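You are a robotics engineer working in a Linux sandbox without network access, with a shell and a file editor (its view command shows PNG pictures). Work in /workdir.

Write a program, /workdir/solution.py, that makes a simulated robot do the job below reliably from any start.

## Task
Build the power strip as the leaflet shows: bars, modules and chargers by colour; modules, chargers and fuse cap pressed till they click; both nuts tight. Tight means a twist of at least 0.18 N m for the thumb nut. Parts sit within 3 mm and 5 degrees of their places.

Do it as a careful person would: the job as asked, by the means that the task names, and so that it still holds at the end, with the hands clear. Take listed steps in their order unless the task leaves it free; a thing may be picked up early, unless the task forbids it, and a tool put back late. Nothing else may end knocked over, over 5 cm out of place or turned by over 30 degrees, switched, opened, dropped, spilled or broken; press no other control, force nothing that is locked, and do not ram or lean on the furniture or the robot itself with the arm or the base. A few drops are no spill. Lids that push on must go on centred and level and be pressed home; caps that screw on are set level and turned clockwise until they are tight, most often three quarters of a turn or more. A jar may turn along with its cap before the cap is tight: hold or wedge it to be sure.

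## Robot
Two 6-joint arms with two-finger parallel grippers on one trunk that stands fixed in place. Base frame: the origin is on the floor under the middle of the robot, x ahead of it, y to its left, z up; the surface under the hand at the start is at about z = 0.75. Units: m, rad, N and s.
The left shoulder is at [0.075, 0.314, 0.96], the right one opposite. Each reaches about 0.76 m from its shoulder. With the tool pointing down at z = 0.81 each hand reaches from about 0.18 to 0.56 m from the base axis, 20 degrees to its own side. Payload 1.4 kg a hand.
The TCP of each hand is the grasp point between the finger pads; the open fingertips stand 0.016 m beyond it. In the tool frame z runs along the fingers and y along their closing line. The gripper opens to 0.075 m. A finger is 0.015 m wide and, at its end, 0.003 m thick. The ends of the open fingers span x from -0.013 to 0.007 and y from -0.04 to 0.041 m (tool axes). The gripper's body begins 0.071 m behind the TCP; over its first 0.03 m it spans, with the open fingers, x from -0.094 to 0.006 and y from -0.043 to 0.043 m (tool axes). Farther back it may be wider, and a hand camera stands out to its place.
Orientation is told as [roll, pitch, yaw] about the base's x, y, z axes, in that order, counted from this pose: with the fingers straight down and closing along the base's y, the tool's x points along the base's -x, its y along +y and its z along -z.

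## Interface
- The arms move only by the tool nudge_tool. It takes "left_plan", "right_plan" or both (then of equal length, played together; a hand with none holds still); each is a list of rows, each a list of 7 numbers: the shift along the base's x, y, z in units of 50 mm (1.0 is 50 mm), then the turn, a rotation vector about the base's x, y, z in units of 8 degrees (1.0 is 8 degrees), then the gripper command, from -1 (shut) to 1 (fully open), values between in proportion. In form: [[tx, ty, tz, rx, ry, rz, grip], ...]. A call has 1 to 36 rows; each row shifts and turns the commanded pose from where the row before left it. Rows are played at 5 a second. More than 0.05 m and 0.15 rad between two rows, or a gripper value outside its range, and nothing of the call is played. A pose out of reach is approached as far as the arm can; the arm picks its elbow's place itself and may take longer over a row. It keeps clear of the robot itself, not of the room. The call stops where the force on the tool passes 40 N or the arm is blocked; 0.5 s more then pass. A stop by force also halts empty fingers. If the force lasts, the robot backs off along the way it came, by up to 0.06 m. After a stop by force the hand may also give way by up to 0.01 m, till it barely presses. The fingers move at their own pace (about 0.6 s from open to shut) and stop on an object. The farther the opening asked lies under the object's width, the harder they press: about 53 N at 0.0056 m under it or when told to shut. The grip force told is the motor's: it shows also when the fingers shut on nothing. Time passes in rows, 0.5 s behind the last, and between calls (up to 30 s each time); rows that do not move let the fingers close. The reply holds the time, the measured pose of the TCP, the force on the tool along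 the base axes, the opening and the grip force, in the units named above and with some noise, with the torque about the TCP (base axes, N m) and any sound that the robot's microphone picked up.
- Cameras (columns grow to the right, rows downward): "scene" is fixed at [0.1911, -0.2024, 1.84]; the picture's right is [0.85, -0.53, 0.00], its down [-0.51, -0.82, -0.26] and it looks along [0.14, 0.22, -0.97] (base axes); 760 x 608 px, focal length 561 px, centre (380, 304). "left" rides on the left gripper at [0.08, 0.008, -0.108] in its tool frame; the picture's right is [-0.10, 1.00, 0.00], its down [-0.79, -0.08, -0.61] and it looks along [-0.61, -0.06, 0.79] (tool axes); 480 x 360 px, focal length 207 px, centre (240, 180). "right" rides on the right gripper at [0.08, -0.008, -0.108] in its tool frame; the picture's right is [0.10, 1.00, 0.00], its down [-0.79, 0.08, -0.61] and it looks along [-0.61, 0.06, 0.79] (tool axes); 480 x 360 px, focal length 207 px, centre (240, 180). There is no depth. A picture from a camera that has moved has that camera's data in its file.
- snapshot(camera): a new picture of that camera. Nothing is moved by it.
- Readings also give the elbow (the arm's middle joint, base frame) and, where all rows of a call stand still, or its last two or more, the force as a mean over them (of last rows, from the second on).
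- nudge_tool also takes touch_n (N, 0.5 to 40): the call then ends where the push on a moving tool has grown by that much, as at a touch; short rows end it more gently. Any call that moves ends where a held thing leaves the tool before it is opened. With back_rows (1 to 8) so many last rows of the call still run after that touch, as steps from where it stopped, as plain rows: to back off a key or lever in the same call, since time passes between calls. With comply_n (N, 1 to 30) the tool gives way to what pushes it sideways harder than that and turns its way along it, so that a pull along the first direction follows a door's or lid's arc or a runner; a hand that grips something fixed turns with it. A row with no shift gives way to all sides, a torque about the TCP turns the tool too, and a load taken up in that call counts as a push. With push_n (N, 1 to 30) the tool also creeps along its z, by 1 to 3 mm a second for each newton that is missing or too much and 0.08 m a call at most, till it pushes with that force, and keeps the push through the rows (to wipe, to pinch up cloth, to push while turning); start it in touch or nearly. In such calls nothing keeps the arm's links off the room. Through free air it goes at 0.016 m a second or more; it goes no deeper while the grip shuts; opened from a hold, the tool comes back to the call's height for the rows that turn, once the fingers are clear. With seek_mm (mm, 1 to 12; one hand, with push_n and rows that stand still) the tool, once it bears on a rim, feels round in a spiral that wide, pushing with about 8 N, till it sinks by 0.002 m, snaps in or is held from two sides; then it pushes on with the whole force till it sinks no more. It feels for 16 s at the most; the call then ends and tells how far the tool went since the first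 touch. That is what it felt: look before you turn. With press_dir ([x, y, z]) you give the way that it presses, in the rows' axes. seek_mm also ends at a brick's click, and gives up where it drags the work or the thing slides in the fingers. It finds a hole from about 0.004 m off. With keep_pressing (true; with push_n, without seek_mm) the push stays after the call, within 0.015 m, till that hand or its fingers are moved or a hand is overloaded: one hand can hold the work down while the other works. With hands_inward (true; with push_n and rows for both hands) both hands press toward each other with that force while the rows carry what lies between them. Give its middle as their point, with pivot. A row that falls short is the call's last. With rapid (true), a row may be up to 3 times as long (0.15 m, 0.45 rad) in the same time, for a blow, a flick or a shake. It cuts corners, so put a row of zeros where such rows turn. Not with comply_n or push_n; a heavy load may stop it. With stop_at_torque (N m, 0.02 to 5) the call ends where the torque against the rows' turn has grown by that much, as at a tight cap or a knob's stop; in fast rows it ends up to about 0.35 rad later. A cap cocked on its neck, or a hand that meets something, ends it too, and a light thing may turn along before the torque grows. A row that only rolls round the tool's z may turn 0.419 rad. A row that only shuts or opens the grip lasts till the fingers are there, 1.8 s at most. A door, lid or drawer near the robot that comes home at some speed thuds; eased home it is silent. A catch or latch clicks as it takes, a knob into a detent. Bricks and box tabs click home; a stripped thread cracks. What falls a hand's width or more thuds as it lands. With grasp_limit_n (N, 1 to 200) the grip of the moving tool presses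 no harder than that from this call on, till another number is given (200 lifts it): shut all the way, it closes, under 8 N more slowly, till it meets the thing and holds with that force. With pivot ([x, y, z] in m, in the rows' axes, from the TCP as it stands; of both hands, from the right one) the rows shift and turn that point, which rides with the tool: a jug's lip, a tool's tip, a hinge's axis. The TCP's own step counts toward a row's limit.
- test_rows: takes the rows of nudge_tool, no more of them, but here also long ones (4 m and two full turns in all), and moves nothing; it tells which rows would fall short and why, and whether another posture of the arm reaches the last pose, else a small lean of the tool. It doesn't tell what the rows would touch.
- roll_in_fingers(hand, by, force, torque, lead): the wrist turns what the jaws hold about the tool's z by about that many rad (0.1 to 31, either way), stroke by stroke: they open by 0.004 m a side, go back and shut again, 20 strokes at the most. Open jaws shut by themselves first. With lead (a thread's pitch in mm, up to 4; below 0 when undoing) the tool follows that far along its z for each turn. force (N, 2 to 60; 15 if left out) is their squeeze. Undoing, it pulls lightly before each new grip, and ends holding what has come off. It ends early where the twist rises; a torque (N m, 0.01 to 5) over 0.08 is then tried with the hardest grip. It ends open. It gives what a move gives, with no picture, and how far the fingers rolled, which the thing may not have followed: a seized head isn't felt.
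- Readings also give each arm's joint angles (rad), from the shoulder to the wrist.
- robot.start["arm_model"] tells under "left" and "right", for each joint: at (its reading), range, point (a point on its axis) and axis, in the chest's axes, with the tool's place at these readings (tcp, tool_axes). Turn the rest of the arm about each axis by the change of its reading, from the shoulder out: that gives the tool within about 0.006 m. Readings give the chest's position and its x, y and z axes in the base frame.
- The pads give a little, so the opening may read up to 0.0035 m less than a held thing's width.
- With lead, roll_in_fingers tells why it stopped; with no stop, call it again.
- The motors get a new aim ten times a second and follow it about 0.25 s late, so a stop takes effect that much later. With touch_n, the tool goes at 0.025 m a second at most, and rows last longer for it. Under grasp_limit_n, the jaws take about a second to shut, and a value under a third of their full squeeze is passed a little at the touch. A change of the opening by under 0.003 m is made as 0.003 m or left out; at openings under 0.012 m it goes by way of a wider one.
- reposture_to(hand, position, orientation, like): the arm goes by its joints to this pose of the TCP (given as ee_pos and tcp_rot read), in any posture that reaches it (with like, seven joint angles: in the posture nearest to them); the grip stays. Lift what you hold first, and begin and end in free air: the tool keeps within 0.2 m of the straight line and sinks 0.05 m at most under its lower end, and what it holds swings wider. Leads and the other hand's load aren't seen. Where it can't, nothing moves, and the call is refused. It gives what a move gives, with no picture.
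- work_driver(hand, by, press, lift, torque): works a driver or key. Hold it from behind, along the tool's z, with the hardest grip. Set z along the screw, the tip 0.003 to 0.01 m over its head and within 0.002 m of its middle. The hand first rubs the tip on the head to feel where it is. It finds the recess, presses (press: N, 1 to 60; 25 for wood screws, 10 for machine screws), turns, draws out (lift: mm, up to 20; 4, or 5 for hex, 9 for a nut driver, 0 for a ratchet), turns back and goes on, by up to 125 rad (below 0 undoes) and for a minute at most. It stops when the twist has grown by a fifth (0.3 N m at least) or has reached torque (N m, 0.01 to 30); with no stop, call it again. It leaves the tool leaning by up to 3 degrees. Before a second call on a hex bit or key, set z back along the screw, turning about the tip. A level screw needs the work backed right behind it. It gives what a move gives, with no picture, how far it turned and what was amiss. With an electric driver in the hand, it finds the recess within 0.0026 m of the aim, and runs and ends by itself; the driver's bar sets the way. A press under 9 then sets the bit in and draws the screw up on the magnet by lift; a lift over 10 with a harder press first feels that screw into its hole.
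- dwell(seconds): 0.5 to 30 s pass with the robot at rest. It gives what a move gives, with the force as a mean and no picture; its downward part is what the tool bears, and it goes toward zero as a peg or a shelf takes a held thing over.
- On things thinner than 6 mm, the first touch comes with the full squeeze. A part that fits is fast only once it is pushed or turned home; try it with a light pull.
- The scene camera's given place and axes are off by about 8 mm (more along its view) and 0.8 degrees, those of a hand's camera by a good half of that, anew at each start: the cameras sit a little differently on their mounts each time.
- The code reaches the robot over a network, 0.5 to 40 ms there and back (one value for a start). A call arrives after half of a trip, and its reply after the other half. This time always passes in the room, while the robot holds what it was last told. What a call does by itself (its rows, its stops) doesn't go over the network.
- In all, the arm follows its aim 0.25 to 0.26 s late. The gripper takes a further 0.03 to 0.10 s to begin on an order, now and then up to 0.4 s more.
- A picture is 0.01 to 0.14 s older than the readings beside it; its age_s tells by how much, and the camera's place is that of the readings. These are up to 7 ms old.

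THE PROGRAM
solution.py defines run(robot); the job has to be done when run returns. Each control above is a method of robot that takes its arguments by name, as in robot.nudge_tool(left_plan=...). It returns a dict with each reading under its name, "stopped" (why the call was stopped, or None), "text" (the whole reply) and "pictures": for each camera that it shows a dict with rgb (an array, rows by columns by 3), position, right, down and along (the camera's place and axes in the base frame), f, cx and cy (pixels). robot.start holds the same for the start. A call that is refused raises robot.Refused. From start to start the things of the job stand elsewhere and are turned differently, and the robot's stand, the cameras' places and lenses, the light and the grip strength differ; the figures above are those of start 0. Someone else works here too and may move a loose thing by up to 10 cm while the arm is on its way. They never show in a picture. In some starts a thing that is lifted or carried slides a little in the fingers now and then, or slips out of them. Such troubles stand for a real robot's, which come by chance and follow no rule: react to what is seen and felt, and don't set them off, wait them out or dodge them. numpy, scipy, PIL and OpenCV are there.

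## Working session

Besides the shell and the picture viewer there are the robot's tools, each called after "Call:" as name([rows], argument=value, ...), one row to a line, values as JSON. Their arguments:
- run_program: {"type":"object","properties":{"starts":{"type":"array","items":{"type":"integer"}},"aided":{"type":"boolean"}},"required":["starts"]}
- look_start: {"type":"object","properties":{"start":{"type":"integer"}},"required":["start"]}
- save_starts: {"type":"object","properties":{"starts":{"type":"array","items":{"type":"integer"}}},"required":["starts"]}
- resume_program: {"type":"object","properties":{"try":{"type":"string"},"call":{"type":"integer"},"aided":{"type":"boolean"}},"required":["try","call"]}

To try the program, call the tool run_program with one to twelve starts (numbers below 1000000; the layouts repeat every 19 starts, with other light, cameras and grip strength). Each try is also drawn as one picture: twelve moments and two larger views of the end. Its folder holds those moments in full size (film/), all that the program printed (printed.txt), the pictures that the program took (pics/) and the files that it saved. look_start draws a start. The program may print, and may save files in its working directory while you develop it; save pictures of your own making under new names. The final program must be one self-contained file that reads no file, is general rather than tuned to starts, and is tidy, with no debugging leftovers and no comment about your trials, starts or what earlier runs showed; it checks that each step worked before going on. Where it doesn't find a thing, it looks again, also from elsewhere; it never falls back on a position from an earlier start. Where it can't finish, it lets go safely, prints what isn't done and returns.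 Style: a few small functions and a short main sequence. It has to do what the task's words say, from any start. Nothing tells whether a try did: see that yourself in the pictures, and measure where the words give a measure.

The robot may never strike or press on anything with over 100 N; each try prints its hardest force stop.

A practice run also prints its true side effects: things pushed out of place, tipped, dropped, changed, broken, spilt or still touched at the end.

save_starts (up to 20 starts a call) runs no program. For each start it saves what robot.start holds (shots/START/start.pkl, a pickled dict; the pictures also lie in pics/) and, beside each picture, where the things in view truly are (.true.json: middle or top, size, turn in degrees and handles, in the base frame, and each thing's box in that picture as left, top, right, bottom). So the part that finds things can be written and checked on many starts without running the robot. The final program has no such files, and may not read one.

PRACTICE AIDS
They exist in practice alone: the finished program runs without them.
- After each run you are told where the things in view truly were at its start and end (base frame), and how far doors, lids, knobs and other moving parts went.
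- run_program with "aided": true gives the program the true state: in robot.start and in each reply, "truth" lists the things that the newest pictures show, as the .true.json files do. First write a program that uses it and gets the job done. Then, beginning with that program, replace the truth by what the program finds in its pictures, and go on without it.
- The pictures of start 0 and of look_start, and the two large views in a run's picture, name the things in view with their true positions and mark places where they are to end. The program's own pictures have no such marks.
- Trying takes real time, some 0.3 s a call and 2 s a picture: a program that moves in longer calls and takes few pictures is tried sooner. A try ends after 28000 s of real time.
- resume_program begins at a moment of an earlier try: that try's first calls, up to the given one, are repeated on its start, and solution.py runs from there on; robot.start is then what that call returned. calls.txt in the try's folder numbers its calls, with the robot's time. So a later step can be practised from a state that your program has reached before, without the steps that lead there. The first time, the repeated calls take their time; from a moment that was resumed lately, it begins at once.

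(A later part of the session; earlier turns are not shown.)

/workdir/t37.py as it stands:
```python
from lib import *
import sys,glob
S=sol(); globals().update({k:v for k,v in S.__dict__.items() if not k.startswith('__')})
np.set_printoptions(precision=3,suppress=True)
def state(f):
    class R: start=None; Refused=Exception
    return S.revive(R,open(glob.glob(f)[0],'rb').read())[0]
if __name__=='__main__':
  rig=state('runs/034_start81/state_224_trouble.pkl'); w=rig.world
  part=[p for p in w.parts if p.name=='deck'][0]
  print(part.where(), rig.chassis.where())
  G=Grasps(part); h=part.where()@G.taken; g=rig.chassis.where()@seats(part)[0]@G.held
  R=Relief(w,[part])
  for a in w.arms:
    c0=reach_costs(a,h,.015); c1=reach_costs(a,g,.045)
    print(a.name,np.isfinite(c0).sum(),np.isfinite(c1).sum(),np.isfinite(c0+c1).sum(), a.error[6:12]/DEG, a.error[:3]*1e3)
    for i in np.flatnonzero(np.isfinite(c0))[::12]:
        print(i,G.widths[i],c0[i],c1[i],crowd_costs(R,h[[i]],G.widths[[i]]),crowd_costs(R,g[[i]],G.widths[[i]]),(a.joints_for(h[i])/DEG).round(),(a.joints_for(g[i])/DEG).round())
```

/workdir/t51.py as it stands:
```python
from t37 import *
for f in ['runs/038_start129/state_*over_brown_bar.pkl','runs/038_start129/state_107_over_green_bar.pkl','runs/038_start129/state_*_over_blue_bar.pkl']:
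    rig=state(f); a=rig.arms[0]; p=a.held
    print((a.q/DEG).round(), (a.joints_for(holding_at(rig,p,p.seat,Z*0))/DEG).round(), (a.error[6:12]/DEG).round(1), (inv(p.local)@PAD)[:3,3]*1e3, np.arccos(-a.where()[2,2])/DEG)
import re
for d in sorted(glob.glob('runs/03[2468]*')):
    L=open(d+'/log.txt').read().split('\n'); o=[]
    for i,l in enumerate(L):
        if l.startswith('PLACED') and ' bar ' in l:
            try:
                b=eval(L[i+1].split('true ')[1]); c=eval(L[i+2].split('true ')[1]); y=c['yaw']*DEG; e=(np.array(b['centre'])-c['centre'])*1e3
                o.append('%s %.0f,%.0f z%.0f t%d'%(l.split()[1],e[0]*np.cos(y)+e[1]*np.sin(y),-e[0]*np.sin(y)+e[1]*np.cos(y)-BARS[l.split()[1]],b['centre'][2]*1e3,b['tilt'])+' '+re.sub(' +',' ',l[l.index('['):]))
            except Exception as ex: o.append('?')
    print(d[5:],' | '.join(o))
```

Call:
run_program(starts=[136,140,142,143,144,148,150,151,159,170], aided=true)

```text
start 136: the program ran to its end; ended at 1828 s after 1213 calls; force stops 0; side effects: none; picture: runs/039_start136/film.png
truly, at the start (base frame, m): strip chassis middle [0.438, 0.021, 0.784], turned -87.0 degrees; brown bus bar middle [0.546, 0.212, 0.761], turned -87.0 degrees; green bus bar middle [0.61, 0.211, 0.751], turned -87.0 degrees; blue bus bar middle [0.513, 0.21, 0.761], turned -87.0 degrees; module deck middle [0.567, -0.182, 0.766], turned -87.0 degrees; face plate middle [0.303, 0.011, 0.764], turned -85.0 degrees; end block middle [0.323, -0.413, 0.76], turned -152.0 degrees; end block middle [0.485, -0.289, 0.76], turned -168.0 degrees; cartridge fuse middle [0.448, 0.357, 0.769], turned -87.0 degrees; fuse module middle [0.372, 0.393, 0.766], turned -97.0 degrees; lamp module middle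 [0.371, 0.267, 0.765], turned -87.0 degrees; white socket module middle [0.275, 0.397, 0.764], turned 56.0 degrees; red socket module middle [0.443, 0.289, 0.764], turned -91.0 degrees; blue socket module middle [0.3, 0.26, 0.764], turned -51.0 degrees; usb module middle [0.449, 0.505, 0.764], turned 151.0 degrees; thumb nut middle [0.349, -0.251, 0.758], turned 94.0 degrees
truly, at the end (base frame, m): strip chassis middle [0.439, 0.021, 0.784], turned -87.0 degrees; module deck middle [0.438, 0.022, 0.782], turned -87.0 degrees; face plate middle [0.439, 0.022, 0.805], turned -87.0 degrees; end block middle [0.447, -0.15, 0.793], turned -87.0 degrees; end block middle [0.429, 0.192, 0.793], turned 93.0 degrees; fuse module middle [0.431, 0.147, 0.799], turned -86.0 degrees; lamp module middle [0.434, 0.097, 0.799], turned -87.0 degrees; white socket module middle [0.437, 0.047, 0.797], turned -87.0 degrees; red socket module middle [0.44, -0.003, 0.797], turned -87.0 degrees; blue socket module middle [0.443, -0.053, 0.797], turned -86.0 degrees; usb module middle [0.446, -0.103, 0.797], turned 93.0 degrees; thumb nut middle [0.429, 0.193, 0.815], turned 114.0 degrees; thumb nut middle [0.448, -0.15, 0.815], turned 155.0 degrees; fuse cap middle [0.431, 0.147, 0.823], turned 57.0 degrees; white test charger middle [0.437, 0.047, 0.825], turned -86.0 degrees; red test charger middle [0.44, -0.003, 0.825], turned -86.0 degrees
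green bar: the arm was stopped
left 0 []

start 140: the program ran to its end; ended at 198 s after 85 calls; force stops 0; side effects: none; picture: runs/039_start140/film.png
truly, at the start (base frame, m): strip chassis middle [0.329, 0.059, 0.784], turned 95.0 degrees; brown bus bar middle [0.446, 0.262, 0.761], turned -87.0 degrees; green bus bar middle [0.508, 0.271, 0.751], turned -84.0 degrees; blue bus bar middle [0.413, 0.26, 0.761], turned -87.0 degrees; module deck middle [0.468, -0.128, 0.766], turned -89.0 degrees; face plate middle [0.205, 0.063, 0.764], turned -84.0 degrees; end block middle [0.411, -0.397, 0.76], turned 22.0 degrees; end block middle [0.33, -0.438, 0.76], turned -177.0 degrees; cartridge fuse middle [0.348, 0.407, 0.769], turned -87.0 degrees; fuse module middle [0.279, 0.428, 0.766], turned -87.0 degrees; lamp module middle [0.287, 0.339, 0.765], turned -89.0 degrees; white socket module middle [0.184, 0.451, 0.764], turned -32.0 degrees; red socket module middle [0.35, 0.302, 0.764], turned 4.0 degrees; blue socket module middle [0.189, 0.339, 0.764], turned -72.0 degrees; usb module middle [0.416, 0.461, 0.764], turned -100.0 degrees; thumb nut middle [0.381, -0.219, 0.758], turned -110.0 degrees
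truly, at the end (base frame, m): strip chassis middle [0.329, 0.059, 0.784], turned 95.0 degrees; brown bus bar middle [0.348, 0.06, 0.767], turned -85.0 degrees; green bus bar middle [0.508, 0.271, 0.751], turned -84.0 degrees; blue bus bar middle [0.413, 0.26, 0.761], turned -87.0 degrees; module deck middle [0.468, -0.128, 0.766], turned -89.0 degrees; face plate middle [0.205, 0.063, 0.764], turned -84.0 degrees; end block middle [0.411, -0.397, 0.76], turned 22.0 degrees; end block middle [0.33, -0.438, 0.76], turned -177.0 degrees; cartridge fuse middle [0.348, 0.407, 0.769], turned -87.0 degrees; fuse module middle [0.279, 0.428, 0.766], turned -87.0 degrees; lamp module middle [0.287, 0.339, 0.765], turned -89.0 degrees; white socket module middle [0.184, 0.451, 0.764], turned -32.0 degrees; red socket module middle [0.35, 0.302, 0.764], turned 4.0 degrees; blue socket module middle [0.189, 0.339, 0.764], turned -72.0 degrees; usb module middle [0.416, 0.461, 0.764], turned -100.0 degrees; thumb nut middle [0.381, -0.219, 0.758], turned -110.0 degrees
brown bar: the arm was stopped
brown bar: no hand can bring it to its place
brown bar: no hand can bring it to its place
brown bar: no hand can bring it to its place
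brown bar: no hand can bring it to its place
brown bar: no hand can bring it to its place
left 20 brown bar

start 142: the program ran to its end; ended at 1780 s after 1200 calls; force stops 0; side effects: none; picture: runs/039_start142/film.png
truly, at the start (base frame, m): strip chassis middle [0.476, 0.035, 0.784], turned -87.0 degrees; brown bus bar middle [0.596, 0.212, 0.761], turned -87.0 degrees; green bus bar middle [0.636, 0.21, 0.761], turned -87.0 degrees; blue bus bar middle [0.563, 0.21, 0.761], turned -87.0 degrees; module deck middle [0.624, -0.187, 0.766], turned -91.0 degrees; face plate middle [0.373, 0.015, 0.764], turned -87.0 degrees; end block middle [0.377, -0.221, 0.76], turned -59.0 degrees; end block middle [0.372, -0.405, 0.76], turned -64.0 degrees; cartridge fuse middle [0.498, 0.357, 0.769], turned -87.0 degrees; fuse module middle [0.387, 0.356, 0.766], turned -93.0 degrees; lamp module middle [0.425, 0.292, 0.765], turned -88.0 degrees; white socket module middle [0.442, 0.433, 0.764], turned 121.0 degrees; red socket module middle [0.505, 0.311, 0.765], turned 74.0 degrees; blue socket module middle [0.355, 0.273, 0.764], turned -95.0 degrees; usb module middle [0.573, 0.496, 0.764], turned 81.0 degrees; thumb nut middle [0.542, -0.282, 0.758], turned 87.0 degrees
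truly, at the end (base frame, m): strip chassis middle [0.476, 0.035, 0.784], turned -87.0 degrees; module deck middle [0.476, 0.035, 0.782], turned -87.0 degrees; face plate middle [0.475, 0.035, 0.805], turned -87.0 degrees; end block middle [0.466, 0.207, 0.793], turned -86.0 degrees; end block middle [0.486, -0.137, 0.793], turned 94.0 degrees; fuse module middle [0.469, 0.16, 0.799], turned -87.0 degrees; lamp module middle [0.472, 0.11, 0.799], turned -87.0 degrees; white socket module middle [0.474, 0.06, 0.797], turned 93.0 degrees; red socket module middle [0.477, 0.01, 0.797], turned -86.0 degrees; blue socket module middle [0.48, -0.04, 0.797], turned 93.0 degrees; usb module middle [0.483, -0.09, 0.797], turned -87.0 degrees; thumb nut middle [0.466, 0.207, 0.815], turned 90.0 degrees; thumb nut middle [0.486, -0.136, 0.815], turned 165.0 degrees; fuse cap middle [0.469, 0.16, 0.823], turned 33.0 degrees; white test charger middle [0.474, 0.061, 0.825], turned -87.0 degrees; red test charger middle [0.477, 0.01, 0.825], turned -86.0 degrees
left 0 []

start 143: the program ran to its end; ended at 1830 s after 1328 calls; force stops 0; side effects: none; picture: runs/039_start143/film.png
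truly, at the start (base frame, m): strip chassis middle [0.488, 0.121, 0.784], turned -87.0 degrees; brown bus bar middle [0.596, 0.312, 0.761], turned -87.0 degrees; green bus bar middle [0.678, 0.267, 0.759], turned -99.0 degrees; blue bus bar middle [0.563, 0.31, 0.761], turned -87.0 degrees; module deck middle [0.622, -0.085, 0.766], turned -90.0 degrees; face plate middle [0.372, 0.109, 0.764], turned -86.0 degrees; end block middle [0.389, -0.133, 0.76], turned -92.0 degrees; end block middle [0.39, -0.351, 0.76], turned -104.0 degrees; cartridge fuse middle [0.498, 0.457, 0.769], turned -87.0 degrees; fuse module middle [0.435, 0.49, 0.766], turned -44.0 degrees; lamp module middle [0.412, 0.399, 0.765], turned -67.0 degrees; white socket module middle [0.337, 0.458, 0.764], turned -25.0 degrees; red socket module middle [0.51, 0.398, 0.764], turned 1.0 degrees; blue socket module middle [0.341, 0.384, 0.764], turned -90.0 degrees; usb module middle [0.331, 0.593, 0.764], turned -124.0 degrees; thumb nut middle [0.463, -0.107, 0.758], turned -19.0 degrees
truly, at the end (base frame, m): strip chassis middle [0.487, 0.121, 0.784], turned -87.0 degrees; module deck middle [0.488, 0.121, 0.782], turned -87.0 degrees; face plate middle [0.488, 0.121, 0.805], turned -87.0 degrees; end block middle [0.479, 0.294, 0.793], turned -87.0 degrees; end block middle [0.495, -0.051, 0.793], turned -88.0 degrees; fuse module middle [0.482, 0.246, 0.799], turned -88.0 degrees; lamp module middle [0.484, 0.196, 0.799], turned -87.0 degrees; white socket module middle [0.487, 0.146, 0.797], turned -87.0 degrees; red socket module middle [0.489, 0.096, 0.797], turned -87.0 degrees; blue socket module middle [0.491, 0.046, 0.797], turned 93.0 degrees; usb module middle [0.493, -0.004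, 0.797], turned 92.0 degrees; thumb nut middle [0.479, 0.293, 0.815], turned 41.0 degrees; thumb nut middle [0.495, -0.051, 0.815], turned -62.0 degrees; fuse cap middle [0.482, 0.246, 0.823], turned -141.0 degrees; white test charger middle [0.487, 0.146, 0.825], turned -87.0 degrees; red test charger middle [0.489, 0.097, 0.825], turned 92.0 degrees
left 0 []

start 144: the program ran to its end; ended at 1786 s after 1260 calls; force stops 0; side effects: none; picture: runs/039_start144/film.png
truly, at the start (base frame, m): strip chassis middle [0.488, -0.029, 0.784], turned -87.0 degrees; brown bus bar middle [0.68, 0.112, 0.759], turned -88.0 degrees; green bus bar middle [0.629, 0.165, 0.761], turned -80.0 degrees; blue bus bar middle [0.563, 0.16, 0.761], turned -87.0 degrees; module deck middle [0.616, -0.274, 0.766], turned -84.0 degrees; face plate middle [0.347, -0.028, 0.764], turned -84.0 degrees; end block middle [0.368, -0.294, 0.76], turned -134.0 degrees; end block middle [0.424, -0.548, 0.76], turned -125.0 degrees; fuse module middle [0.436, 0.329, 0.766], turned -80.0 degrees; lamp module middle [0.403, 0.233, 0.765], turned -87.0 degrees; white socket module middle [0.337, 0.323, 0.764], turned -88.0 degrees; red socket module middle [0.487, 0.21, 0.764], turned -87.0 degrees; blue socket module middle [0.34, 0.212, 0.764], turned -82.0 degrees; usb module middle [0.503, 0.438, 0.764], turned -11.0 degrees; thumb nut middle [0.526, -0.317, 0.758], turned -160.0 degrees; thumb nut middle [0.718, -0.28, 0.758], turned -144.0 degrees
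truly, at the end (base frame, m): strip chassis middle [0.488, -0.029, 0.784], turned -87.0 degrees; brown bus bar middle [0.469, -0.031, 0.767], turned -87.0 degrees; module deck middle [0.488, -0.029, 0.782], turned -87.0 degrees; face plate middle [0.488, -0.029, 0.805], turned -87.0 degrees; end block middle [0.479, 0.142, 0.793], turned -87.0 degrees; end block middle [0.495, -0.201, 0.793], turned -87.0 degrees; fuse module middle [0.482, 0.096, 0.799], turned -87.0 degrees; lamp module middle [0.485, 0.046, 0.799], turned -87.0 degrees; white socket module middle [0.487, -0.004, 0.797], turned 92.0 degrees; red socket module middle [0.489, -0.054, 0.797], turned -88.0 degrees; blue socket module middle [0.492, -0.104, 0.797], turned -87.0 degrees; usb module middle [0.494, -0.154, 0.797], turned -87.0 degrees; thumb nut middle [0.496, -0.2, 0.815], turned -169.0 degrees; thumb nut middle [0.479, 0.143, 0.815], turned -125.0 degrees; fuse cap middle [0.482, 0.096, 0.823], turned 176.0 degrees; white test charger middle [0.487, -0.004, 0.825], turned -87.0 degrees
left 0 []

start 148: the program ran to its end; ended at 1802 s after 1278 calls; force stops 0; side effects: none; picture: runs/039_start148/film.png
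truly, at the start (base frame, m): strip chassis middle [0.382, 0.035, 0.784], turned -85.0 degrees; brown bus bar middle [0.496, 0.212, 0.761], turned -87.0 degrees; green bus bar middle [0.54, 0.209, 0.761], turned -94.0 degrees; blue bus bar middle [0.463, 0.21, 0.761], turned -87.0 degrees; module deck middle [0.522, -0.147, 0.766], turned -93.0 degrees; face plate middle [0.273, 0.015, 0.764], turned -87.0 degrees; end block middle [0.29, -0.279, 0.76], turned 171.0 degrees; end block middle [0.287, -0.4, 0.76], turned -129.0 degrees; cartridge fuse middle [0.398, 0.357, 0.769], turned -87.0 degrees; fuse module middle [0.332, 0.348, 0.766], turned -84.0 degrees; lamp module middle [0.343, 0.279, 0.765], turned -82.0 degrees; white socket module middle [0.237, 0.353, 0.764], turned 129.0 degrees; red socket module middle [0.407, 0.298, 0.764], turned -95.0 degrees; blue socket module middle [0.249, 0.25, 0.764], turned -110.0 degrees; usb module middle [0.425, 0.44, 0.764], turned -12.0 degrees; thumb nut middle [0.407, -0.448, 0.758], turned -169.0 degrees
truly, at the end (base frame, m): strip chassis middle [0.382, 0.035, 0.784], turned -85.0 degrees; brown bus bar middle [0.363, 0.032, 0.767], turned -85.0 degrees; module deck middle [0.382, 0.035, 0.782], turned -85.0 degrees; face plate middle [0.382, 0.034, 0.805], turned -85.0 degrees; end block middle [0.368, 0.206, 0.793], turned -84.0 degrees; end block middle [0.396, -0.136, 0.793], turned -86.0 degrees; fuse module middle [0.372, 0.16, 0.799], turned -85.0 degrees; lamp module middle [0.376, 0.11, 0.799], turned -85.0 degrees; white socket module middle [0.38, 0.06, 0.797], turned 95.0 degrees; red socket module middle [0.384, 0.01, 0.797], turned 95.0 degrees; blue socket module middle [0.388, -0.04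, 0.797], turned -85.0 degrees; usb module middle [0.393, -0.09, 0.797], turned -85.0 degrees; thumb nut middle [0.397, -0.136, 0.815], turned -152.0 degrees; thumb nut middle [0.368, 0.206, 0.815], turned 17.0 degrees; fuse cap middle [0.372, 0.16, 0.823], turned -100.0 degrees; white test charger middle [0.38, 0.06, 0.825], turned 96.0 degrees
green module: it is not where it was
left 0 []

start 150: the program ran to its end; ended at 1875 s after 1403 calls; force stops 0; side effects: none; picture: runs/039_start150/film.png
truly, at the start (base frame, m): strip chassis middle [0.388, -0.079, 0.784], turned -87.0 degrees; brown bus bar middle [0.496, 0.112, 0.761], turned -87.0 degrees; green bus bar middle [0.559, 0.079, 0.759], turned -94.0 degrees; blue bus bar middle [0.463, 0.11, 0.761], turned -87.0 degrees; module deck middle [0.516, -0.287, 0.766], turned -87.0 degrees; face plate middle [0.249, -0.086, 0.764], turned -84.0 degrees; end block middle [0.28, -0.406, 0.76], turned 104.0 degrees; end block middle [0.276, -0.544, 0.76], turned -1.0 degrees; fuse module middle [0.44, 0.312, 0.766], turned 102.0 degrees; lamp module middle [0.328, 0.181, 0.765], turned -77.0 degrees; white socket module middle [0.224, 0.311, 0.764], turned 91.0 degrees; red socket module middle [0.395, 0.176, 0.764], turned -84.0 degrees; blue socket module middle [0.254, 0.187, 0.764], turned -97.0 degrees; usb module middle [0.25, 0.382, 0.764], turned 140.0 degrees; thumb nut middle [0.719, -0.216, 0.758], turned 177.0 degrees; thumb nut middle [0.453, -0.557, 0.758], turned 150.0 degrees
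truly, at the end (base frame, m): strip chassis middle [0.387, -0.079, 0.784], turned -87.0 degrees; brown bus bar middle [0.368, -0.081, 0.767], turned -87.0 degrees; module deck middle [0.387, -0.079, 0.782], turned -87.0 degrees; face plate middle [0.387, -0.079, 0.805], turned -87.0 degrees; end block middle [0.379, 0.093, 0.793], turned -86.0 degrees; end block middle [0.395, -0.25, 0.793], turned 93.0 degrees; fuse module middle [0.381, 0.046, 0.799], turned 93.0 degrees; lamp module middle [0.383, -0.004, 0.799], turned -87.0 degrees; white socket module middle [0.385, -0.054, 0.797], turned 93.0 degrees; red socket module middle [0.388, -0.104, 0.797], turned -87.0 degrees; blue socket module middle [0.39, -0.154, 0.797], turned -87.0 degrees; usb module middle [0.393, -0.204, 0.797], turned -87.0 degrees; thumb nut middle [0.379, 0.093, 0.815], turned 99.0 degrees; thumb nut middle [0.396, -0.251, 0.815], turned -171.0 degrees; fuse cap middle [0.381, 0.046, 0.823], turned -176.0 degrees; white test charger middle [0.385, -0.055, 0.825], turned -87.0 degrees
left 0 []

start 151: the program ran to its end; ended at 1887 s after 1299 calls; force stops 0; side effects: none; picture: runs/039_start151/film.png
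truly, at the start (base frame, m): strip chassis middle [0.538, -0.029, 0.784], turned -87.0 degrees; brown bus bar middle [0.646, 0.162, 0.761], turned -87.0 degrees; green bus bar middle [0.711, 0.187, 0.759], turned -82.0 degrees; blue bus bar middle [0.613, 0.16, 0.761], turned -87.0 degrees; module deck middle [0.665, -0.227, 0.766], turned -93.0 degrees; face plate middle [0.414, -0.07, 0.764], turned -86.0 degrees; end block middle [0.399, -0.334, 0.76], turned -16.0 degrees; end block middle [0.407, -0.458, 0.76], turned 21.0 degrees; cartridge fuse middle [0.548, 0.307, 0.769], turned -87.0 degrees; fuse module middle [0.51, 0.358, 0.766], turned -109.0 degrees; lamp module middle [0.401, 0.243, 0.765], turned -86.0 degrees; white socket module middle [0.372, 0.32, 0.764], turned 121.0 degrees; red socket module middle [0.537, 0.217, 0.764], turned -2.0 degrees; blue socket module middle [0.377, 0.168, 0.764], turned -150.0 degrees; usb module middle [0.518, 0.463, 0.764], turned -156.0 degrees; thumb nut middle [0.574, -0.327, 0.758], turned -77.0 degrees
truly, at the end (base frame, m): strip chassis middle [0.537, -0.028, 0.784], turned -87.0 degrees; brown bus bar middle [0.519, -0.03, 0.767], turned -87.0 degrees; module deck middle [0.538, -0.029, 0.782], turned -87.0 degrees; face plate middle [0.538, -0.029, 0.805], turned -87.0 degrees; end block middle [0.529, 0.143, 0.793], turned -87.0 degrees; end block middle [0.546, -0.2, 0.793], turned -88.0 degrees; fuse module middle [0.532, 0.096, 0.799], turned 93.0 degrees; lamp module middle [0.534, 0.046, 0.799], turned -87.0 degrees; white socket module middle [0.537, -0.004, 0.797], turned 93.0 degrees; red socket module middle [0.539, -0.054, 0.797], turned -87.0 degrees; blue socket module middle [0.541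, -0.104, 0.797], turned -87.0 degrees; usb module middle [0.544, -0.154, 0.797], turned -88.0 degrees; thumb nut middle [0.546, -0.2, 0.815], turned -82.0 degrees; thumb nut middle [0.529, 0.143, 0.815], turned -15.0 degrees; fuse cap middle [0.532, 0.096, 0.823], turned 29.0 degrees; white test charger middle [0.537, -0.005, 0.825], turned -87.0 degrees
black module: the hand cannot get there
green module: it is not where it was
left 0 []

start 159: the program ran to its end; ended at 611 s after 427 calls; force stops 0; side effects: none; picture: runs/039_start159/film.png
truly, at the start (base frame, m): strip chassis middle [0.329, 0.059, 0.784], turned 95.0 degrees; brown bus bar middle [0.446, 0.262, 0.761], turned -87.0 degrees; green bus bar middle [0.508, 0.271, 0.751], turned -84.0 degrees; blue bus bar middle [0.413, 0.26, 0.761], turned -87.0 degrees; module deck middle [0.468, -0.128, 0.766], turned -89.0 degrees; face plate middle [0.205, 0.063, 0.764], turned -84.0 degrees; end block middle [0.411, -0.397, 0.76], turned 22.0 degrees; end block middle [0.33, -0.438, 0.76], turned -177.0 degrees; cartridge fuse middle [0.348, 0.407, 0.769], turned -87.0 degrees; fuse module middle [0.279, 0.428, 0.766], turned -87.0 degrees; lamp module middle [0.287, 0.339, 0.765], turned -89.0 degrees; white socket module middle [0.184, 0.451, 0.764], turned -32.0 degrees; red socket module middle [0.35, 0.302, 0.764], turned 4.0 degrees; blue socket module middle [0.189, 0.339, 0.764], turned -72.0 degrees; usb module middle [0.416, 0.461, 0.764], turned -100.0 degrees; thumb nut middle [0.381, -0.219, 0.758], turned -110.0 degrees
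truly, at the end (base frame, m): strip chassis middle [0.329, 0.059, 0.784], turned 95.0 degrees; module deck middle [0.328, 0.058, 0.782], turned 95.0 degrees; face plate middle [0.205, 0.063, 0.764], turned -84.0 degrees; end block middle [0.411, -0.397, 0.76], turned 22.0 degrees; end block middle [0.33, -0.438, 0.76], turned -177.0 degrees; cartridge fuse middle [0.348, 0.407, 0.769], turned -87.0 degrees; fuse module middle [0.279, 0.428, 0.766], turned -87.0 degrees; lamp module middle [0.287, 0.339, 0.765], turned -89.0 degrees; white socket module middle [0.184, 0.451, 0.764], turned -32.0 degrees; red socket module middle [0.35, 0.302, 0.764], turned 4.0 degrees; blue socket module middle [0.16, 0.296, 0.764], turned -74.0 degrees; usb module middle [0.318, 0.183, 0.797], turned -85.0 degrees; thumb nut middle [0.381, -0.219, 0.758], turned -110.0 degrees; thumb nut middle [0.203, -0.232, 0.758], turned -19.0 degrees; fuse cap middle [0.277, 0.525, 0.762], turned 22.0 degrees; white test charger middle [0.263, -0.407, 0.761], turned -64.0 degrees
blue module: the hand cannot get there
blue module: it is not where it was
blue module: the hand cannot get there
blue module: it is not where it was
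blue module: it was not found
blue module: it was not found
left 15 blue module

start 170: the program ran to its end; ended at 1782 s after 1180 calls; force stops 0; side effects: none; picture: runs/039_start170/film.png
truly, at the start (base frame, m): strip chassis middle [0.538, -0.029, 0.784], turned -87.0 degrees; brown bus bar middle [0.646, 0.162, 0.761], turned -87.0 degrees; green bus bar middle [0.711, 0.187, 0.759], turned -82.0 degrees; blue bus bar middle [0.613, 0.16, 0.761], turned -87.0 degrees; module deck middle [0.665, -0.227, 0.766], turned -93.0 degrees; face plate middle [0.414, -0.07, 0.764], turned -86.0 degrees; end block middle [0.399, -0.334, 0.76], turned -16.0 degrees; end block middle [0.407, -0.458, 0.76], turned 21.0 degrees; cartridge fuse middle [0.548, 0.307, 0.769], turned -87.0 degrees; fuse module middle [0.51, 0.358, 0.766], turned -109.0 degrees; lamp module middle [0.401, 0.243, 0.765], turned -86.0 degrees; white socket module middle [0.372, 0.32, 0.764], turned 121.0 degrees; red socket module middle [0.537, 0.217, 0.764], turned -2.0 degrees; blue socket module middle [0.377, 0.168, 0.764], turned -150.0 degrees; usb module middle [0.518, 0.463, 0.764], turned -156.0 degrees; thumb nut middle [0.574, -0.327, 0.758], turned -77.0 degrees
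truly, at the end (base frame, m): strip chassis middle [0.538, -0.029, 0.784], turned -87.0 degrees; brown bus bar middle [0.518, -0.03, 0.767], turned -87.0 degrees; module deck middle [0.538, -0.029, 0.782], turned -87.0 degrees; face plate middle [0.538, -0.029, 0.805], turned -87.0 degrees; end block middle [0.529, 0.143, 0.793], turned -87.0 degrees; end block middle [0.546, -0.201, 0.793], turned -87.0 degrees; fuse module middle [0.531, 0.096, 0.799], turned -87.0 degrees; lamp module middle [0.534, 0.046, 0.799], turned -87.0 degrees; white socket module middle [0.537, -0.004, 0.797], turned 93.0 degrees; red socket module middle [0.539, -0.054, 0.797], turned -87.0 degrees; blue socket module middle [0.542, -0.104, 0.797], turned -87.0 degrees; usb module middle [0.544, -0.154, 0.797], turned -87.0 degrees; thumb nut middle [0.546, -0.2, 0.815], turned -81.0 degrees; thumb nut middle [0.529, 0.143, 0.815], turned -63.0 degrees; fuse cap middle [0.531, 0.096, 0.823], turned 34.0 degrees; white test charger middle [0.537, -0.005, 0.825], turned -87.0 degrees
left 0 []
```

```bash
cd /workdir && export OMP_NUM_THREADS=1; sed -i '2,4d' t51.py; sed -i "s#glob.glob('runs/03\[2468\]\*')#glob.glob('runs/'+sys.argv[1]+'*')#" t51.py; python3 t51.py 039 | cut -c1-200; ./st 039_start140 'install brown bar' 90 'guess|discover' 230 | tail -62
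```

```text
039_start136 brown 1,-0 z767 t0 [ 1.4 -0.3 1.1 -0.6 -0.1 0.2] | green -1,-1 z767 t0 [-0.1 -0.4 -0.5 0.1 0.7 0. ] | blue 1,-0 z767 t0 [ 0.6 0.2 0.8 0.3 -0.2 -0. ]
039_start140 
039_start142 brown 1,-0 z767 t0 [ 0.6 -0.2 -0.6 -0.2 -0.2 0.1] | green 1,-0 z767 t0 [-1. 0.2 0.6 -0.4 0. 0. ] | blue 1,-1 z767 t0 [-0.5 -0.1 0.2 1.4 -0.3 -0.1]
039_start143 brown 0,-0 z767 t0 [-1.4 -0.3 0. 0.2 0. 0.1] | green 0,0 z767 t0 [ 0.2 -0.1 0.8 0.4 -0.1 -0. ] | blue -2,0 z767 t0 [-4. 0.9 0.3 1.4 -0.1 -0. ]
039_start144 brown 1,-0 z767 t0 [-2. 0.2 0.6 -0.3 0.3 0.1] | green 1,-0 z767 t0 [ 0.7 0. 1.2 -0.1 0.1 0. ] | blue -1,-1 z767 t0 [-1.2 -0.4 1.1 1. -0.2 -0.1]
039_start148 brown 1,-0 z767 t0 [ 0.3 -0.3 0.9 -0. -0. 0.1] | green 2,-0 z767 t0 [ 0.2 0.1 2.1 -0.1 -2.2 0.3] | blue 2,-0 z767 t0 [ 0.7 0.2 0.6 0.9 -0.6 -0.1]
039_start150 brown 1,-0 z767 t0 [-3.4 -0.3 1. 0.6 -0.1 0.1] | green 1,-0 z767 t0 [ 0. -0. 0.8 0.3 -0.2 0.1] | blue 1,-0 z767 t0 [ 0.6 0.1 0.5 0.2 -0.5 0.1]
039_start151 brown 0,-0 z767 t0 [-1.4 -0.3 -0.2 0.2 -0. 0.1] | green -1,0 z767 t0 [-1.1 0. 0.9 0.7 -0. -0. ] | blue -0,0 z767 t0 [-1. 0.7 -0.4 0.8 -0.4 -0.2]
039_start159 brown -2,0 z767 t0 [-1.9 -0.6 -0.6 -0.3 0.5 -0.1] | green 1,-0 z767 t0 [ 0.6 -0.3 0.1 0.2 -0.4 0. ] | blue -1,-1 z767 t0 [-0.3 -0.4 0.8 -0.2 0.1 -0. ]
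039_start170 brown -0,-1 z767 t0 [-0.1 -0.7 -0.5 -0.2 -0.1 0.1] | green 1,-0 z767 t0 [ 0.9 0.1 1. -0.1 -0.1 -0. ] | blue -0,0 z767 t0 [-0.7 0.1 -0.1 1.2 0. 0. ]
see left red module 221 0.85 False [-0.4 0.1 -0.2 -0. -0.1 -0.1]
see left green bar 500 0.92 False [0.2 0.1 -0.3 -0.1 0.1 0. ]
see left blue bar 263 0.85 False [-0. -0. -0. -0. -0. -0.]
 TRUE brown bar est [446.5 265.2 787.8] 92.7 true {[0.445, 0.262, 0.788], 'yaw': -87.0, 'tilt': 0}
in hand [0.3 -0.1 -2.9 0. -0.1 -0. ] 0.0024
route left 15 0.022 0.025
#59 147.3 l 19 at [346.5 64.6 817.6] lag [1. -0.4 -0.5] F [-0.9 0.4 -0.1] w 2.4
route right 18 0.0 0.1149
#60 151.9 r 20 at [368.7 -162.4 889.3] lag [1.9 1.5 -0.3] F [-1.6 -0.9 -0.4] w 20.0
KEEP 60 over brown bar RSS 306 cpu 64
#61 shot 26 right
see right chassis 500 0.89 False [-0.9 0.2 0.4 -0.2 -0. 0. ]
see right brown bar 272 0.79 False [-0.7 0.2 -0.4 0.7 -0.1 -0.2]
#62 shot 27 left
see left brown bar 129 0.91 False [0. 0. 0. 0. 0. 0.]
see left chassis 500 0.99 False [-0.1 0.4 0.3 -0.1 0.1 0. ]
#63 shot 28 left
see left brown bar 62 0.89 False [-0. -0. 0.1 -0.1 0. 0.1]
see left chassis 500 0.99 False [0. -0. 0.1 0. 0.1 0. ]
#64 shot 29 right
see right chassis 500 0.88 False [-0. 0.1 -0.1 -0.1 -0. -0. ]
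see right brown bar 63 0.9 False [0. -0. 0. -0.2 0.4 0.4]
#65 153.8 l 3 at [349.4 63.5 805.1] lag [-0.2 0.3 -2. ] F [0.7 -0.3 -0.3] w 2.4
 off 43.1 [0.4 -0.6 29.5 -0.2 -0.2 0.2] [0. -0.] False [0.7 -0.3 -0.3]
#66 shot 30 left
see left brown bar 62 0.85 False [0. 0. 0. 0. 0. 0.]
see left chassis 493 0.98 False [0.2 -0.1 -0. -0. 0.1 -0. ]
#67 shot 31 right
see right chassis 500 0.88 False [-0. 0. -0.1 -0. -0. -0. ]
see right brown bar 63 0.86 False [0. 0.1 -0.1 0. 0.1 0.1]
#68 155.3 l 3 at [348.9 63.4 799.9] lag [-0.2 -0.3 -2.4] F [1. 0.2 -0.2] w 2.4
 off 30.3 [0.4 -0.1 24.5 -0.1 -0. -0.1] [0. -0.] False [1. 0.2 -0.2]
#69 shot 32 left
see left brown bar 63 0.88 False [0. 0. 0. 0. 0. 0.]
see left chassis 470 1.0 False [-0. -0.1 0. -0. 0.1 0.1]
#70 shot 33 right
see right chassis 500 0.88 False [-0. 0.1 -0.1 -0. 0. 0. ]
see right brown bar 62 0.86 False [-0. -0.1 0.1 -0. 0.2 0.1]
#72 156.9 l 3 at [349. 62.1 797.4] lag [0.1 -0.1 0. ] F [0.1 -0.1 -0. ] w 0.0 stopped in row 3 (left hand): the held thing left the tool
TROUBLE brown bar the arm was stopped
KEEP 72 trouble RSS 306 cpu 66
#73 159.0 l 2 {G: 200} at [349.1 62.2 797.4] lag [0.2 -0.1 0. ] F [0.1 0.1 -0.1] w 15.0
#74 160.5 l 5 at [348.6 62.1 842. ] lag [0.4 -1.5 3.6] F [0. 0.3 0.1] w 15.0
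route left 24 0.0 0.0732
#75 166.2 l 25 at [259. 478.8 949.6] lag [-1.6 0.1 1.2] F [0.1 0.1 0.9] w 15.0
route right 5 0.0 0.077
#76 168.2 r 7 at [324.1 -107.8 928.3] lag [0.4 3.2 3.1] F [1.2 0.1 -0.3] w 20.0
#77 shot 34 right
route right 13 0.0 0.098
#78 171.8 r 15 at [452.5 -85.9 950. ] lag [4.2 -0.1 -1.6] F [-1.5 -0.5 -0.3] w 20.0
#79 shot 35 right
route right 19 0.0 0.1657
#80 176.5 r 20 at [260.3 -480.3 950.3] lag [1.2 1.7 -0.1] F [1. 0.5 0. ] w 20.0
route left 21 0.0 0.1408
#81 181.7 l 23 at [328.6 74.4 915.9] lag [-0.3 -0.9 -0.7] F [-2. 1.1 -0.5] w 15.0
#82 shot 36 left
route left 11 0.0 0.1444
#83 185.0 l 13 at [450.5 78.3 945. ] lag [2. 1.2 -0.7] F [0.3 -0.2 -0. ] w 15.0
#84 shot 37 left
see left brown bar 80 0.43 False [0. 0. 0. 0. 0. 0.]
see left brown bar 266 0.0 False [0. 0. 0. 0. 0. 0.]
see right brown bar 71 0.01 False [0. 0. 0. 0. 0. 0.]
```

```bash
cd /workdir && for d in runs/0[23]*; do [ -f $d/log.txt ] && awk -v d=$d '/===== install/{p=$3" "$4} /^in hand/{t=last} /^#[0-9]+ [0-9.]+ [lr] /{last=$2} /left the tool/{print d,p,"t_lift",t,"t",$2, substr($0,1,90)}' $d/log.txt; done; grep -c . /dev/null; for d in runs/03[2-9]*; do [ -f $d/log.txt ] && grep -H "^TROUBLE" $d/log.txt | sed 's#runs/##;s#/log.txt:TROUBLE##' | uniq -c | head -4; done | cut -c1-110
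```

```text
runs/020_start39  t_lift 183.2 t 186.2 #116 186.2 l 13  at [570.    5.2 832.6] lag [0. 0. 0.] F [-0.7  0.4 -0.7] w 0.0 stopped in
runs/020_start39  t_lift 262.3 t 265.4 #152 265.4 l 13  at [565.4   3.2 826.7] lag [0. 0. 0.] F [ 1.1 -1.4  0. ] w 0.0 stopped in
runs/032_start64  t_lift 148.9 t 195.0 #104 195.0 l 7  at [502.5 319.6 776.7] lag [0. 0. 0.] F [-2.5  0.   0. ] w 0.0 stopped in 
runs/032_start64  t_lift 148.9 t 245.6 #137 245.6 l 2 {'grasp_limit_n': 200} at [499.1 315.7 768. ] lag [0. 0. 0.] F [-0.1 -0.5  
runs/032_start64  t_lift 148.9 t 261.8 #149 261.8 l 7  at [500.4 321.  776.9] lag [0. 0. 0.] F [ 0.5  0.5 -1.1] w 0.0 stops so fa
runs/034_start83 green bar t_lift 146.2 t 193.7 #108 193.7 l 7  at [503.  319.8 781.5] lag [0. 0. 0.] F [ 2.3  0.3 -1.5] w 0.6 stopped in 
runs/034_start83 green bar t_lift 146.2 t 228.0 #128 228.0 l 7  at [502.2 317.9 781.3] lag [0. 0. 0.] F [-1.8 -0.4 -0.7] w 0.3 stopped in 
runs/034_start83 green bar t_lift 146.2 t 265.3 #148 265.3 l 7  at [500.7 314.6 783.9] lag [0. 0. 0.] F [ 0.2  0.5 -1.3] w 0.3 stopped in 
runs/034_start83 green bar t_lift 146.2 t 298.6 #169 298.6 l 7  at [500.8 319.8 783.6] lag [0. 0. 0.] F [0.  0.9 0.1] w 0.0 stopped in row
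runs/034_start83 green bar t_lift 146.2 t 334.3 #190 334.3 l 7  at [500.2 318.8 783.3] lag [0. 0. 0.] F [-1.7 -0.4  0.3] w 0.0 stopped in 
runs/034_start83 green bar t_lift 146.2 t 369.2 #210 369.2 l 7  at [498.6 319.9 782.8] lag [0. 0. 0.] F [ 3.1  0.3 -0.8] w 0.0 stopped in 
runs/034_start86 green bar t_lift 130.1 t 183.2 #112 183.2 l 2 {'grasp_limit_n': 6} at [680.4 267.2 783.4] lag [0. 0. 0.] F [ 0.6 -0.1  0.
runs/036_start102 green bar t_lift 148.5 t 198.8 #111 198.8 l 7  at [507.1 317.2 782.6] lag [-2.1  0.2 -0.3] F [0.2 0.  0. ] w 0.0 stopped 
runs/036_start102 green bar t_lift 148.5 t 237.8 #136 237.8 l 7  at [500.2 314.8 782.4] lag [-0.   0.   0.1] F [ 0.1  0.  -0. ] w 0.0 stopp
runs/036_start102 green bar t_lift 148.5 t 279.5 #158 279.5 l 7  at [500.3 311.2 786.1] lag [-0.2 -0.6  0.3] F [ 0.1  0.2 -0.1] w 0.0 stopp
runs/036_start102 green bar t_lift 148.5 t 316.1 #182 316.1 l 7  at [499.3 317.1 783.3] lag [-1.6  0.9 -0.5] F [ 0.3 -0.2 -0.1] w 0.0 stopp
runs/036_start102 green bar t_lift 148.5 t 353.4 #204 353.4 l 7  at [498.5 316.1 781.6] lag [ 4.5 -0.6  0.2] F [-0.7  0.1  0.2] w 0.0 stopp
runs/036_start102 green bar t_lift 148.5 t 392.8 #228 392.8 l 7  at [499.8 315.5 781.7] lag [1.7 0.5 0.2] F [-0.2 -0.   0.1] w 0.0 stopped 
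runs/036_start98 end block t_lift 843.0 t 845.3 #632 845.3 r 21  at [ 388.9 -354.7  852.2] lag [-1.7 -0.2  0.2] F [ 0.1 -0.  -0.1] w 0.0 s
runs/036_start99 blue bar t_lift 255.7 t 258.5 #164 258.5 l 16  at [442.6 196.2 831.2] lag [ 4.  -0.8 -0.1] F [-0.5  0.1  0.2] w 0.0 stop
runs/036_start99 red charger t_lift 1977.7 t 1980.0 #1274 1980.0 l 44  at [411.5 -73.  879.8] lag [ 1.1  0.6 -1.1] F [-0.2 -0.   0.3] w 0.0 st
runs/038_start116 red module t_lift 471.8 t 473.6 #396 473.6 l 30  at [422.5 177.7 835.4] lag [ 2.2 -1.   0.7] F [-0.2  0.1 -0.1] w 0.0 stop
runs/039_start136 green bar t_lift 186.7 t 197.4 #116 197.4 l 53  at [433.1 -13.3 870.5] lag [ 0.5 -0.7  1.4] F [ 0.1  0.5 -0.2] w 0.0 stop
runs/039_start140 brown bar t_lift 142.6 t 156.9 #72 156.9 l 3  at [349.   62.1 797.4] lag [ 0.1 -0.1  0. ] F [ 0.1 -0.1 -0. ] w 0.0 stoppe
0
      1 032_start58 green bar it does not go in
      3 032_start58 green bar the hand cannot get there
      1 032_start64 green bar the arm was stopped
      2 032_start64 green bar the fingers did not close on it
      1 032_start64 green bar the arm was stopped
      1 032_start75 fuse cap it does not go in
      1 032_start75 white charger it is not where it was
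      1 034_start77 brown bar it does not go in
      1 034_start77 fuse cap the arm was stopped
      1 034_start77 blue charger it is not where it was
      6 034_start79 white module the hand cannot get there
      1 034_start81 blue bar the fingers did not close on it
      6 034_start81 deck no hand can bring it to its place
      6 034_start83 green bar the arm was stopped
      6 034_start85 fuse cap the arm was stopped
      1 034_start85 hands the hand cannot get there
      5 034_start85 hands the arm was stopped
      1 034_start86 green bar the fingers did not close on it
      1 034_start86 green bar it is not where it was
      4 034_start86 green bar no hand can bring it to its place
      1 034_start87 fuse it does not sit in its place
      5 034_start87 fuse no hand can bring it to its place
      1 034_start92 face plate it does not go in
      1 034_start93 fuse it does not sit in its place
      5 034_start93 fuse no hand can bring it to its place
      6 036_start100 fuse it does not go in
      6 036_start102 green bar the arm was stopped
      1 036_start105 thumb nut it is not where it was
      1 036_start105 fuse it does not go in
      1 036_start105 fuse it does not sit in its place
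      1 036_start105 fuse it is not where it was
      1 036_start106 red module it lies another way round
      1 036_start107 grey module it is not where it was
      1 036_start107 thumb nut it does not go in
      1 036_start113 green bar the fingers did not close on it
      1 036_start113 green bar it is not where it was
      4 036_start113 green bar no hand can bring it to its place
      1 036_start96 green bar the fingers did not close on it
      2 036_start96 blue bar the fingers did not close on it
      1 036_start96 thumb nut it is not where it was
      1 036_start96 blue charger the hand cannot get there
      1 036_start98 red module it lies another way round
      1 036_start98 end block the arm was stopped
      1 036_start98 end block it is not where it was
      1 036_start98 fuse it is not held as it should be
      1 036_start99 blue bar the arm was stopped
      1 036_start99 white charger the hand cannot get there
      1 036_start99 red charger the arm was stopped
      1 036_start99 red charger it lies another way round
      1 038_start116 red module the arm was stopped
      1 038_start116 white charger it does not go in
      1 038_start119 green bar the hand cannot get there
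      1 038_start119 deck the chassis is not where it was
      1 038_start121 blue module it is not where it was
      1 038_start121 grey module it is not where it was
      6 038_start121 face plate it is not where it was
      1 038_start124 blue charger the arm was stopped
      1 038_start125 red module it lies another way round
      5 038_start129 green bar it does not go in
      1 038_start129 red module it is not where it was
      6 038_start131 thumb nut no hand can bring it to its place
      1 038_start132 green bar the fingers did not close on it
      1 038_start132 green bar it is not where it was
      4 038_start132 green bar no hand can bring it to its place
      1 039_start136 green bar the arm was stopped
      1 039_start140 brown bar the arm was stopped
      5 039_start140 brown bar no hand can bring it to its place
      1 039_start148 green module it is not where it was
      1 039_start151 black module the hand cannot get there
      1 039_start151 green module it is not where it was
      1 039_start159 blue module the hand cannot get there
      1 039_start159 blue module it is not where it was
      1 039_start159 blue module the hand cannot get there
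      1 039_start159 blue module it is not where it was
```

```bash
cd /workdir && ./st 039_start159 'install blue module' 150 'guess|discover|route|see .*(bar|deck|chassis|plate)' 200 | head -70
```

```text
===== install blue module
way blue module 13.9288 [(0, 186, 1)] 2 2
#310 396.2 r 27 at [260.7 -478. 951.6] lag [-1.7 -0.2 0.6] F [0. -0.6 0.9] w 19.9
#312 399.2 l 14 at [201.8 339.7 821.9] lag [-0. -0. 0.] F [1.6 -0.1 -0. ] w 65.1 left hand out of reach, approached as far as the arm can: row 12 (row 12: the arm would meet the robot's body; short by
#313 shot 163 left
see left blue module 20 1.0 False [0.5 -0.1 -0.1 0. -0.2 0.5]
see left blue module 20 1.0 False [0.5 -0.1 -0.1 0. -0.3 0.6]
#314 shot 164 left
see left blue module 20 1.0 False [0.4 -0.1 0. 0. 0. 0.1]
see left grey module 241 0.78 False [-0.2 0.5 -0.2 0.1 0.1 0.1]
#316 401.0 l 3 at [202.3 340. 821.8] lag [-0.2 0. 0.1] F [0.8 -0.1 -0.1] w 54.2 left hand out of reach, approached as far as the arm can: row 1 (row 1: the arm would meet the robot's body; short by 0.
 miss [11.1 -0.6 20.9 0.2 -0.5 -0.1]
#318 402.6 l 3 at [202.6 340.1 821.3] lag [0.2 -0.1 -0.2] F [1.2 0.4 0.2] w 54.2 left hand out of reach, approached as far as the arm can: row 1 (row 1: the arm would meet the robot's body; short by 0
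 miss [11.4 -0.5 20.5 0.3 -0.7 -0.1]
#320 404.2 l 3 at [202.6 340.1 821.3] lag [0.1 -0.1 -0. ] F [1.3 -0.1 0. ] w 54.2 left hand out of reach, approached as far as the arm can: row 1 (row 1: the arm would meet the robot's body; short by 
 miss [11.4 -0.5 20.5 0.3 -0.7 -0.1]
#322 405.8 l 3 at [202.6 340.1 821.3] lag [0. 0.3 -0.1] F [1.5 0.1 0.1] w 54.2 left hand out of reach, approached as far as the arm can: row 1 (row 1: the arm would meet the robot's body; short by 0.0
 miss [11.4 -0.5 20.5 0.3 -0.7 -0.1]
#324 407.4 l 3 at [202.6 340.1 821.3] lag [0.3 0.1 -0.3] F [1.2 0.2 0.2] w 54.2 left hand out of reach, approached as far as the arm can: row 1 (row 1: the arm would meet the robot's body; short by 0.
 miss [11.4 -0.5 20.5 0.3 -0.7 -0.1]
#326 409.1 l 3 at [202.6 340.1 821.3] lag [0.3 -0. -0.2] F [1.3 0.4 0.2] w 54.2 left hand out of reach, approached as far as the arm can: row 1 (row 1: the arm would meet the robot's body; short by 0.
 miss [11.4 -0.5 20.5 0.3 -0.7 -0.1]
TROUBLE blue module the hand cannot get there
KEEP 326 trouble RSS 309 cpu 106
way blue module 17.4271 [(0, 181, 30), (0, 14, 2)] 2 4
#328 412.0 l 8 at [188.7 340.7 810.2] lag [-0.6 -0. 0.5] F [1.3 -0.1 -0.2] w 65.1 left hand out of reach, approached as far as the arm can: row 6 (row 6: the arm would meet the robot's body; short by 
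#329 shot 165 left
see left blue module 95 0.04 False [0. 0. 0. 0. 0. 0.]
TROUBLE blue module it is not where it was
KEEP 329 trouble RSS 309 cpu 107
#330 415.8 l 11 at [296. 446.2 908. ] lag [2.1 1.9 2.1] F [-0. -0.4 -0.6] w 65.1
#331 shot 166 left
#332 418.4 l 10 at [285.9 289.2 941.1] lag [-0.8 0.3 1.2] F [0. 0.1 0.1] w 65.1
#333 shot 167 left
#334 420.8 l 9 at [394. 269.1 930.4] lag [1.1 -1. -3.2] F [-1.8 0.5 -0.3] w 65.1
#335 shot 168 left
#336 423.4 l 10 at [448.6 465. 929.4] lag [-1.1 0.1 -1.7] F [-2.4 -1.3 -1.1] w 65.1
#337 shot 169 left
see left blue module 201 0.42 False [0. 0. 0. 0. 0. 0.]
see left blue module 91 0.86 False [-7.4 -9.7 -6.4 0.4 22.8 -36.2]
see left blue module 201 0.17 False [0. 0. 0. 0. 0. 0.]
see left blue module 96 0.88 False [-7.5 -9.6 -6.4 0.7 23. -36.3]
see left blue module 206 0.47 False [0. 0. 0. 0. 0. 0.]
see left blue module 80 0.77 False [-11.8 -2.7 -1.1 0.8 14.7 -16.8]
see left blue module 162 0.43 False [0. 0. 0. 0. 0. 0.]
see left blue module 112 0.25 False [0. 0. 0. 0. 0. 0.]
see left blue module 204 0.39 False [0. 0. 0. 0. 0. 0.]
see left blue module 87 0.66 False [-5. -4.9 -1.1 -1.5 5. -14.6]
see left blue module 226 0.5 False [1.1 1.7 4.2 12.9 -7.5 -3.3]
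see left blue module 57 0.32 False [0. 0. 0. 0. 0. 0.]
see left blue module 162 0.44 False [0. 0. 0. 0. 0. 0.]
see left blue module 84 0.28 False [0. 0. 0. 0. 0. 0.]
see left blue module 218 0.5 False [1.8 3.7 5.7 13.4 -5. -6.7]
see left blue module 57 0.32 False [0. 0. 0. 0. 0. 0.]
see left blue module 206 0.42 False [0. 0. 0. 0. 0. 0.]
see left blue module 110 0.93 False [-12.9 -5.1 -2.1 2.9 10.5 -19.4]
see left blue module 162 0.38 False [0. 0. 0. 0. 0. 0.]
see left blue module 121 0.57 False [-2.8 -13.7 -6.4 -4.7 8.3 -17.1]
way blue module 50.5159 [(0, 193, 46), (0, 46, 2)] 2 34
#339 431.1 l 25 at [190.8 305.4 837. ] lag [-1.2 -0.4 1.1] F [0.6 -0.1 -0.5] w 65.1 left hand out of reach, approached as far as the arm can: row 23 (row 23: the arm would meet the robot's body; short
#340 shot 170 left
see left blue module 39 1.0 False [2.3 -5.8 -1.3 0. 0.1 -0.2]
see left blue module 83 0.73 False [6. -12.7 -3.7 -0.1 0.1 -0.5]
#341 shot 171 left
see left blue module 39 1.0 False [2.2 -6.5 2.6 0.5 0.2 -0.1]
#343 432.9 l 4 at [193.4 305.1 837.6] lag [-0.7 0.1 0.5] F [0.4 -0.3 -0.3] w 54.2 left hand out of reach, approached as far as the arm can: row 1 (row 1: the arm would meet the robot's body; short by 
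 miss [11.4 0.5 25.1 0.1 -0.7 0.2]
#345 434.5 l 4 at [191.5 304.9 833.1] lag [0.4 -0. -0.3] F [0.1 -0.3 0.2] w 54.2 left hand out of reach, approached as far as the arm can: row 1 (row 1: the arm would meet the robot's body; short by 0
 miss [9.4 0.3 20.6 0. -0.8 0.1]
#347 436.1 l 3 at [191.4 304.9 833.1] lag [1. 0.6 -1.1] F [0.2 -0.2 0.5] w 54.2 left hand out of reach, approached as far as the arm can: row 1 (row 1: the arm would meet the robot's body; short by 0.
```

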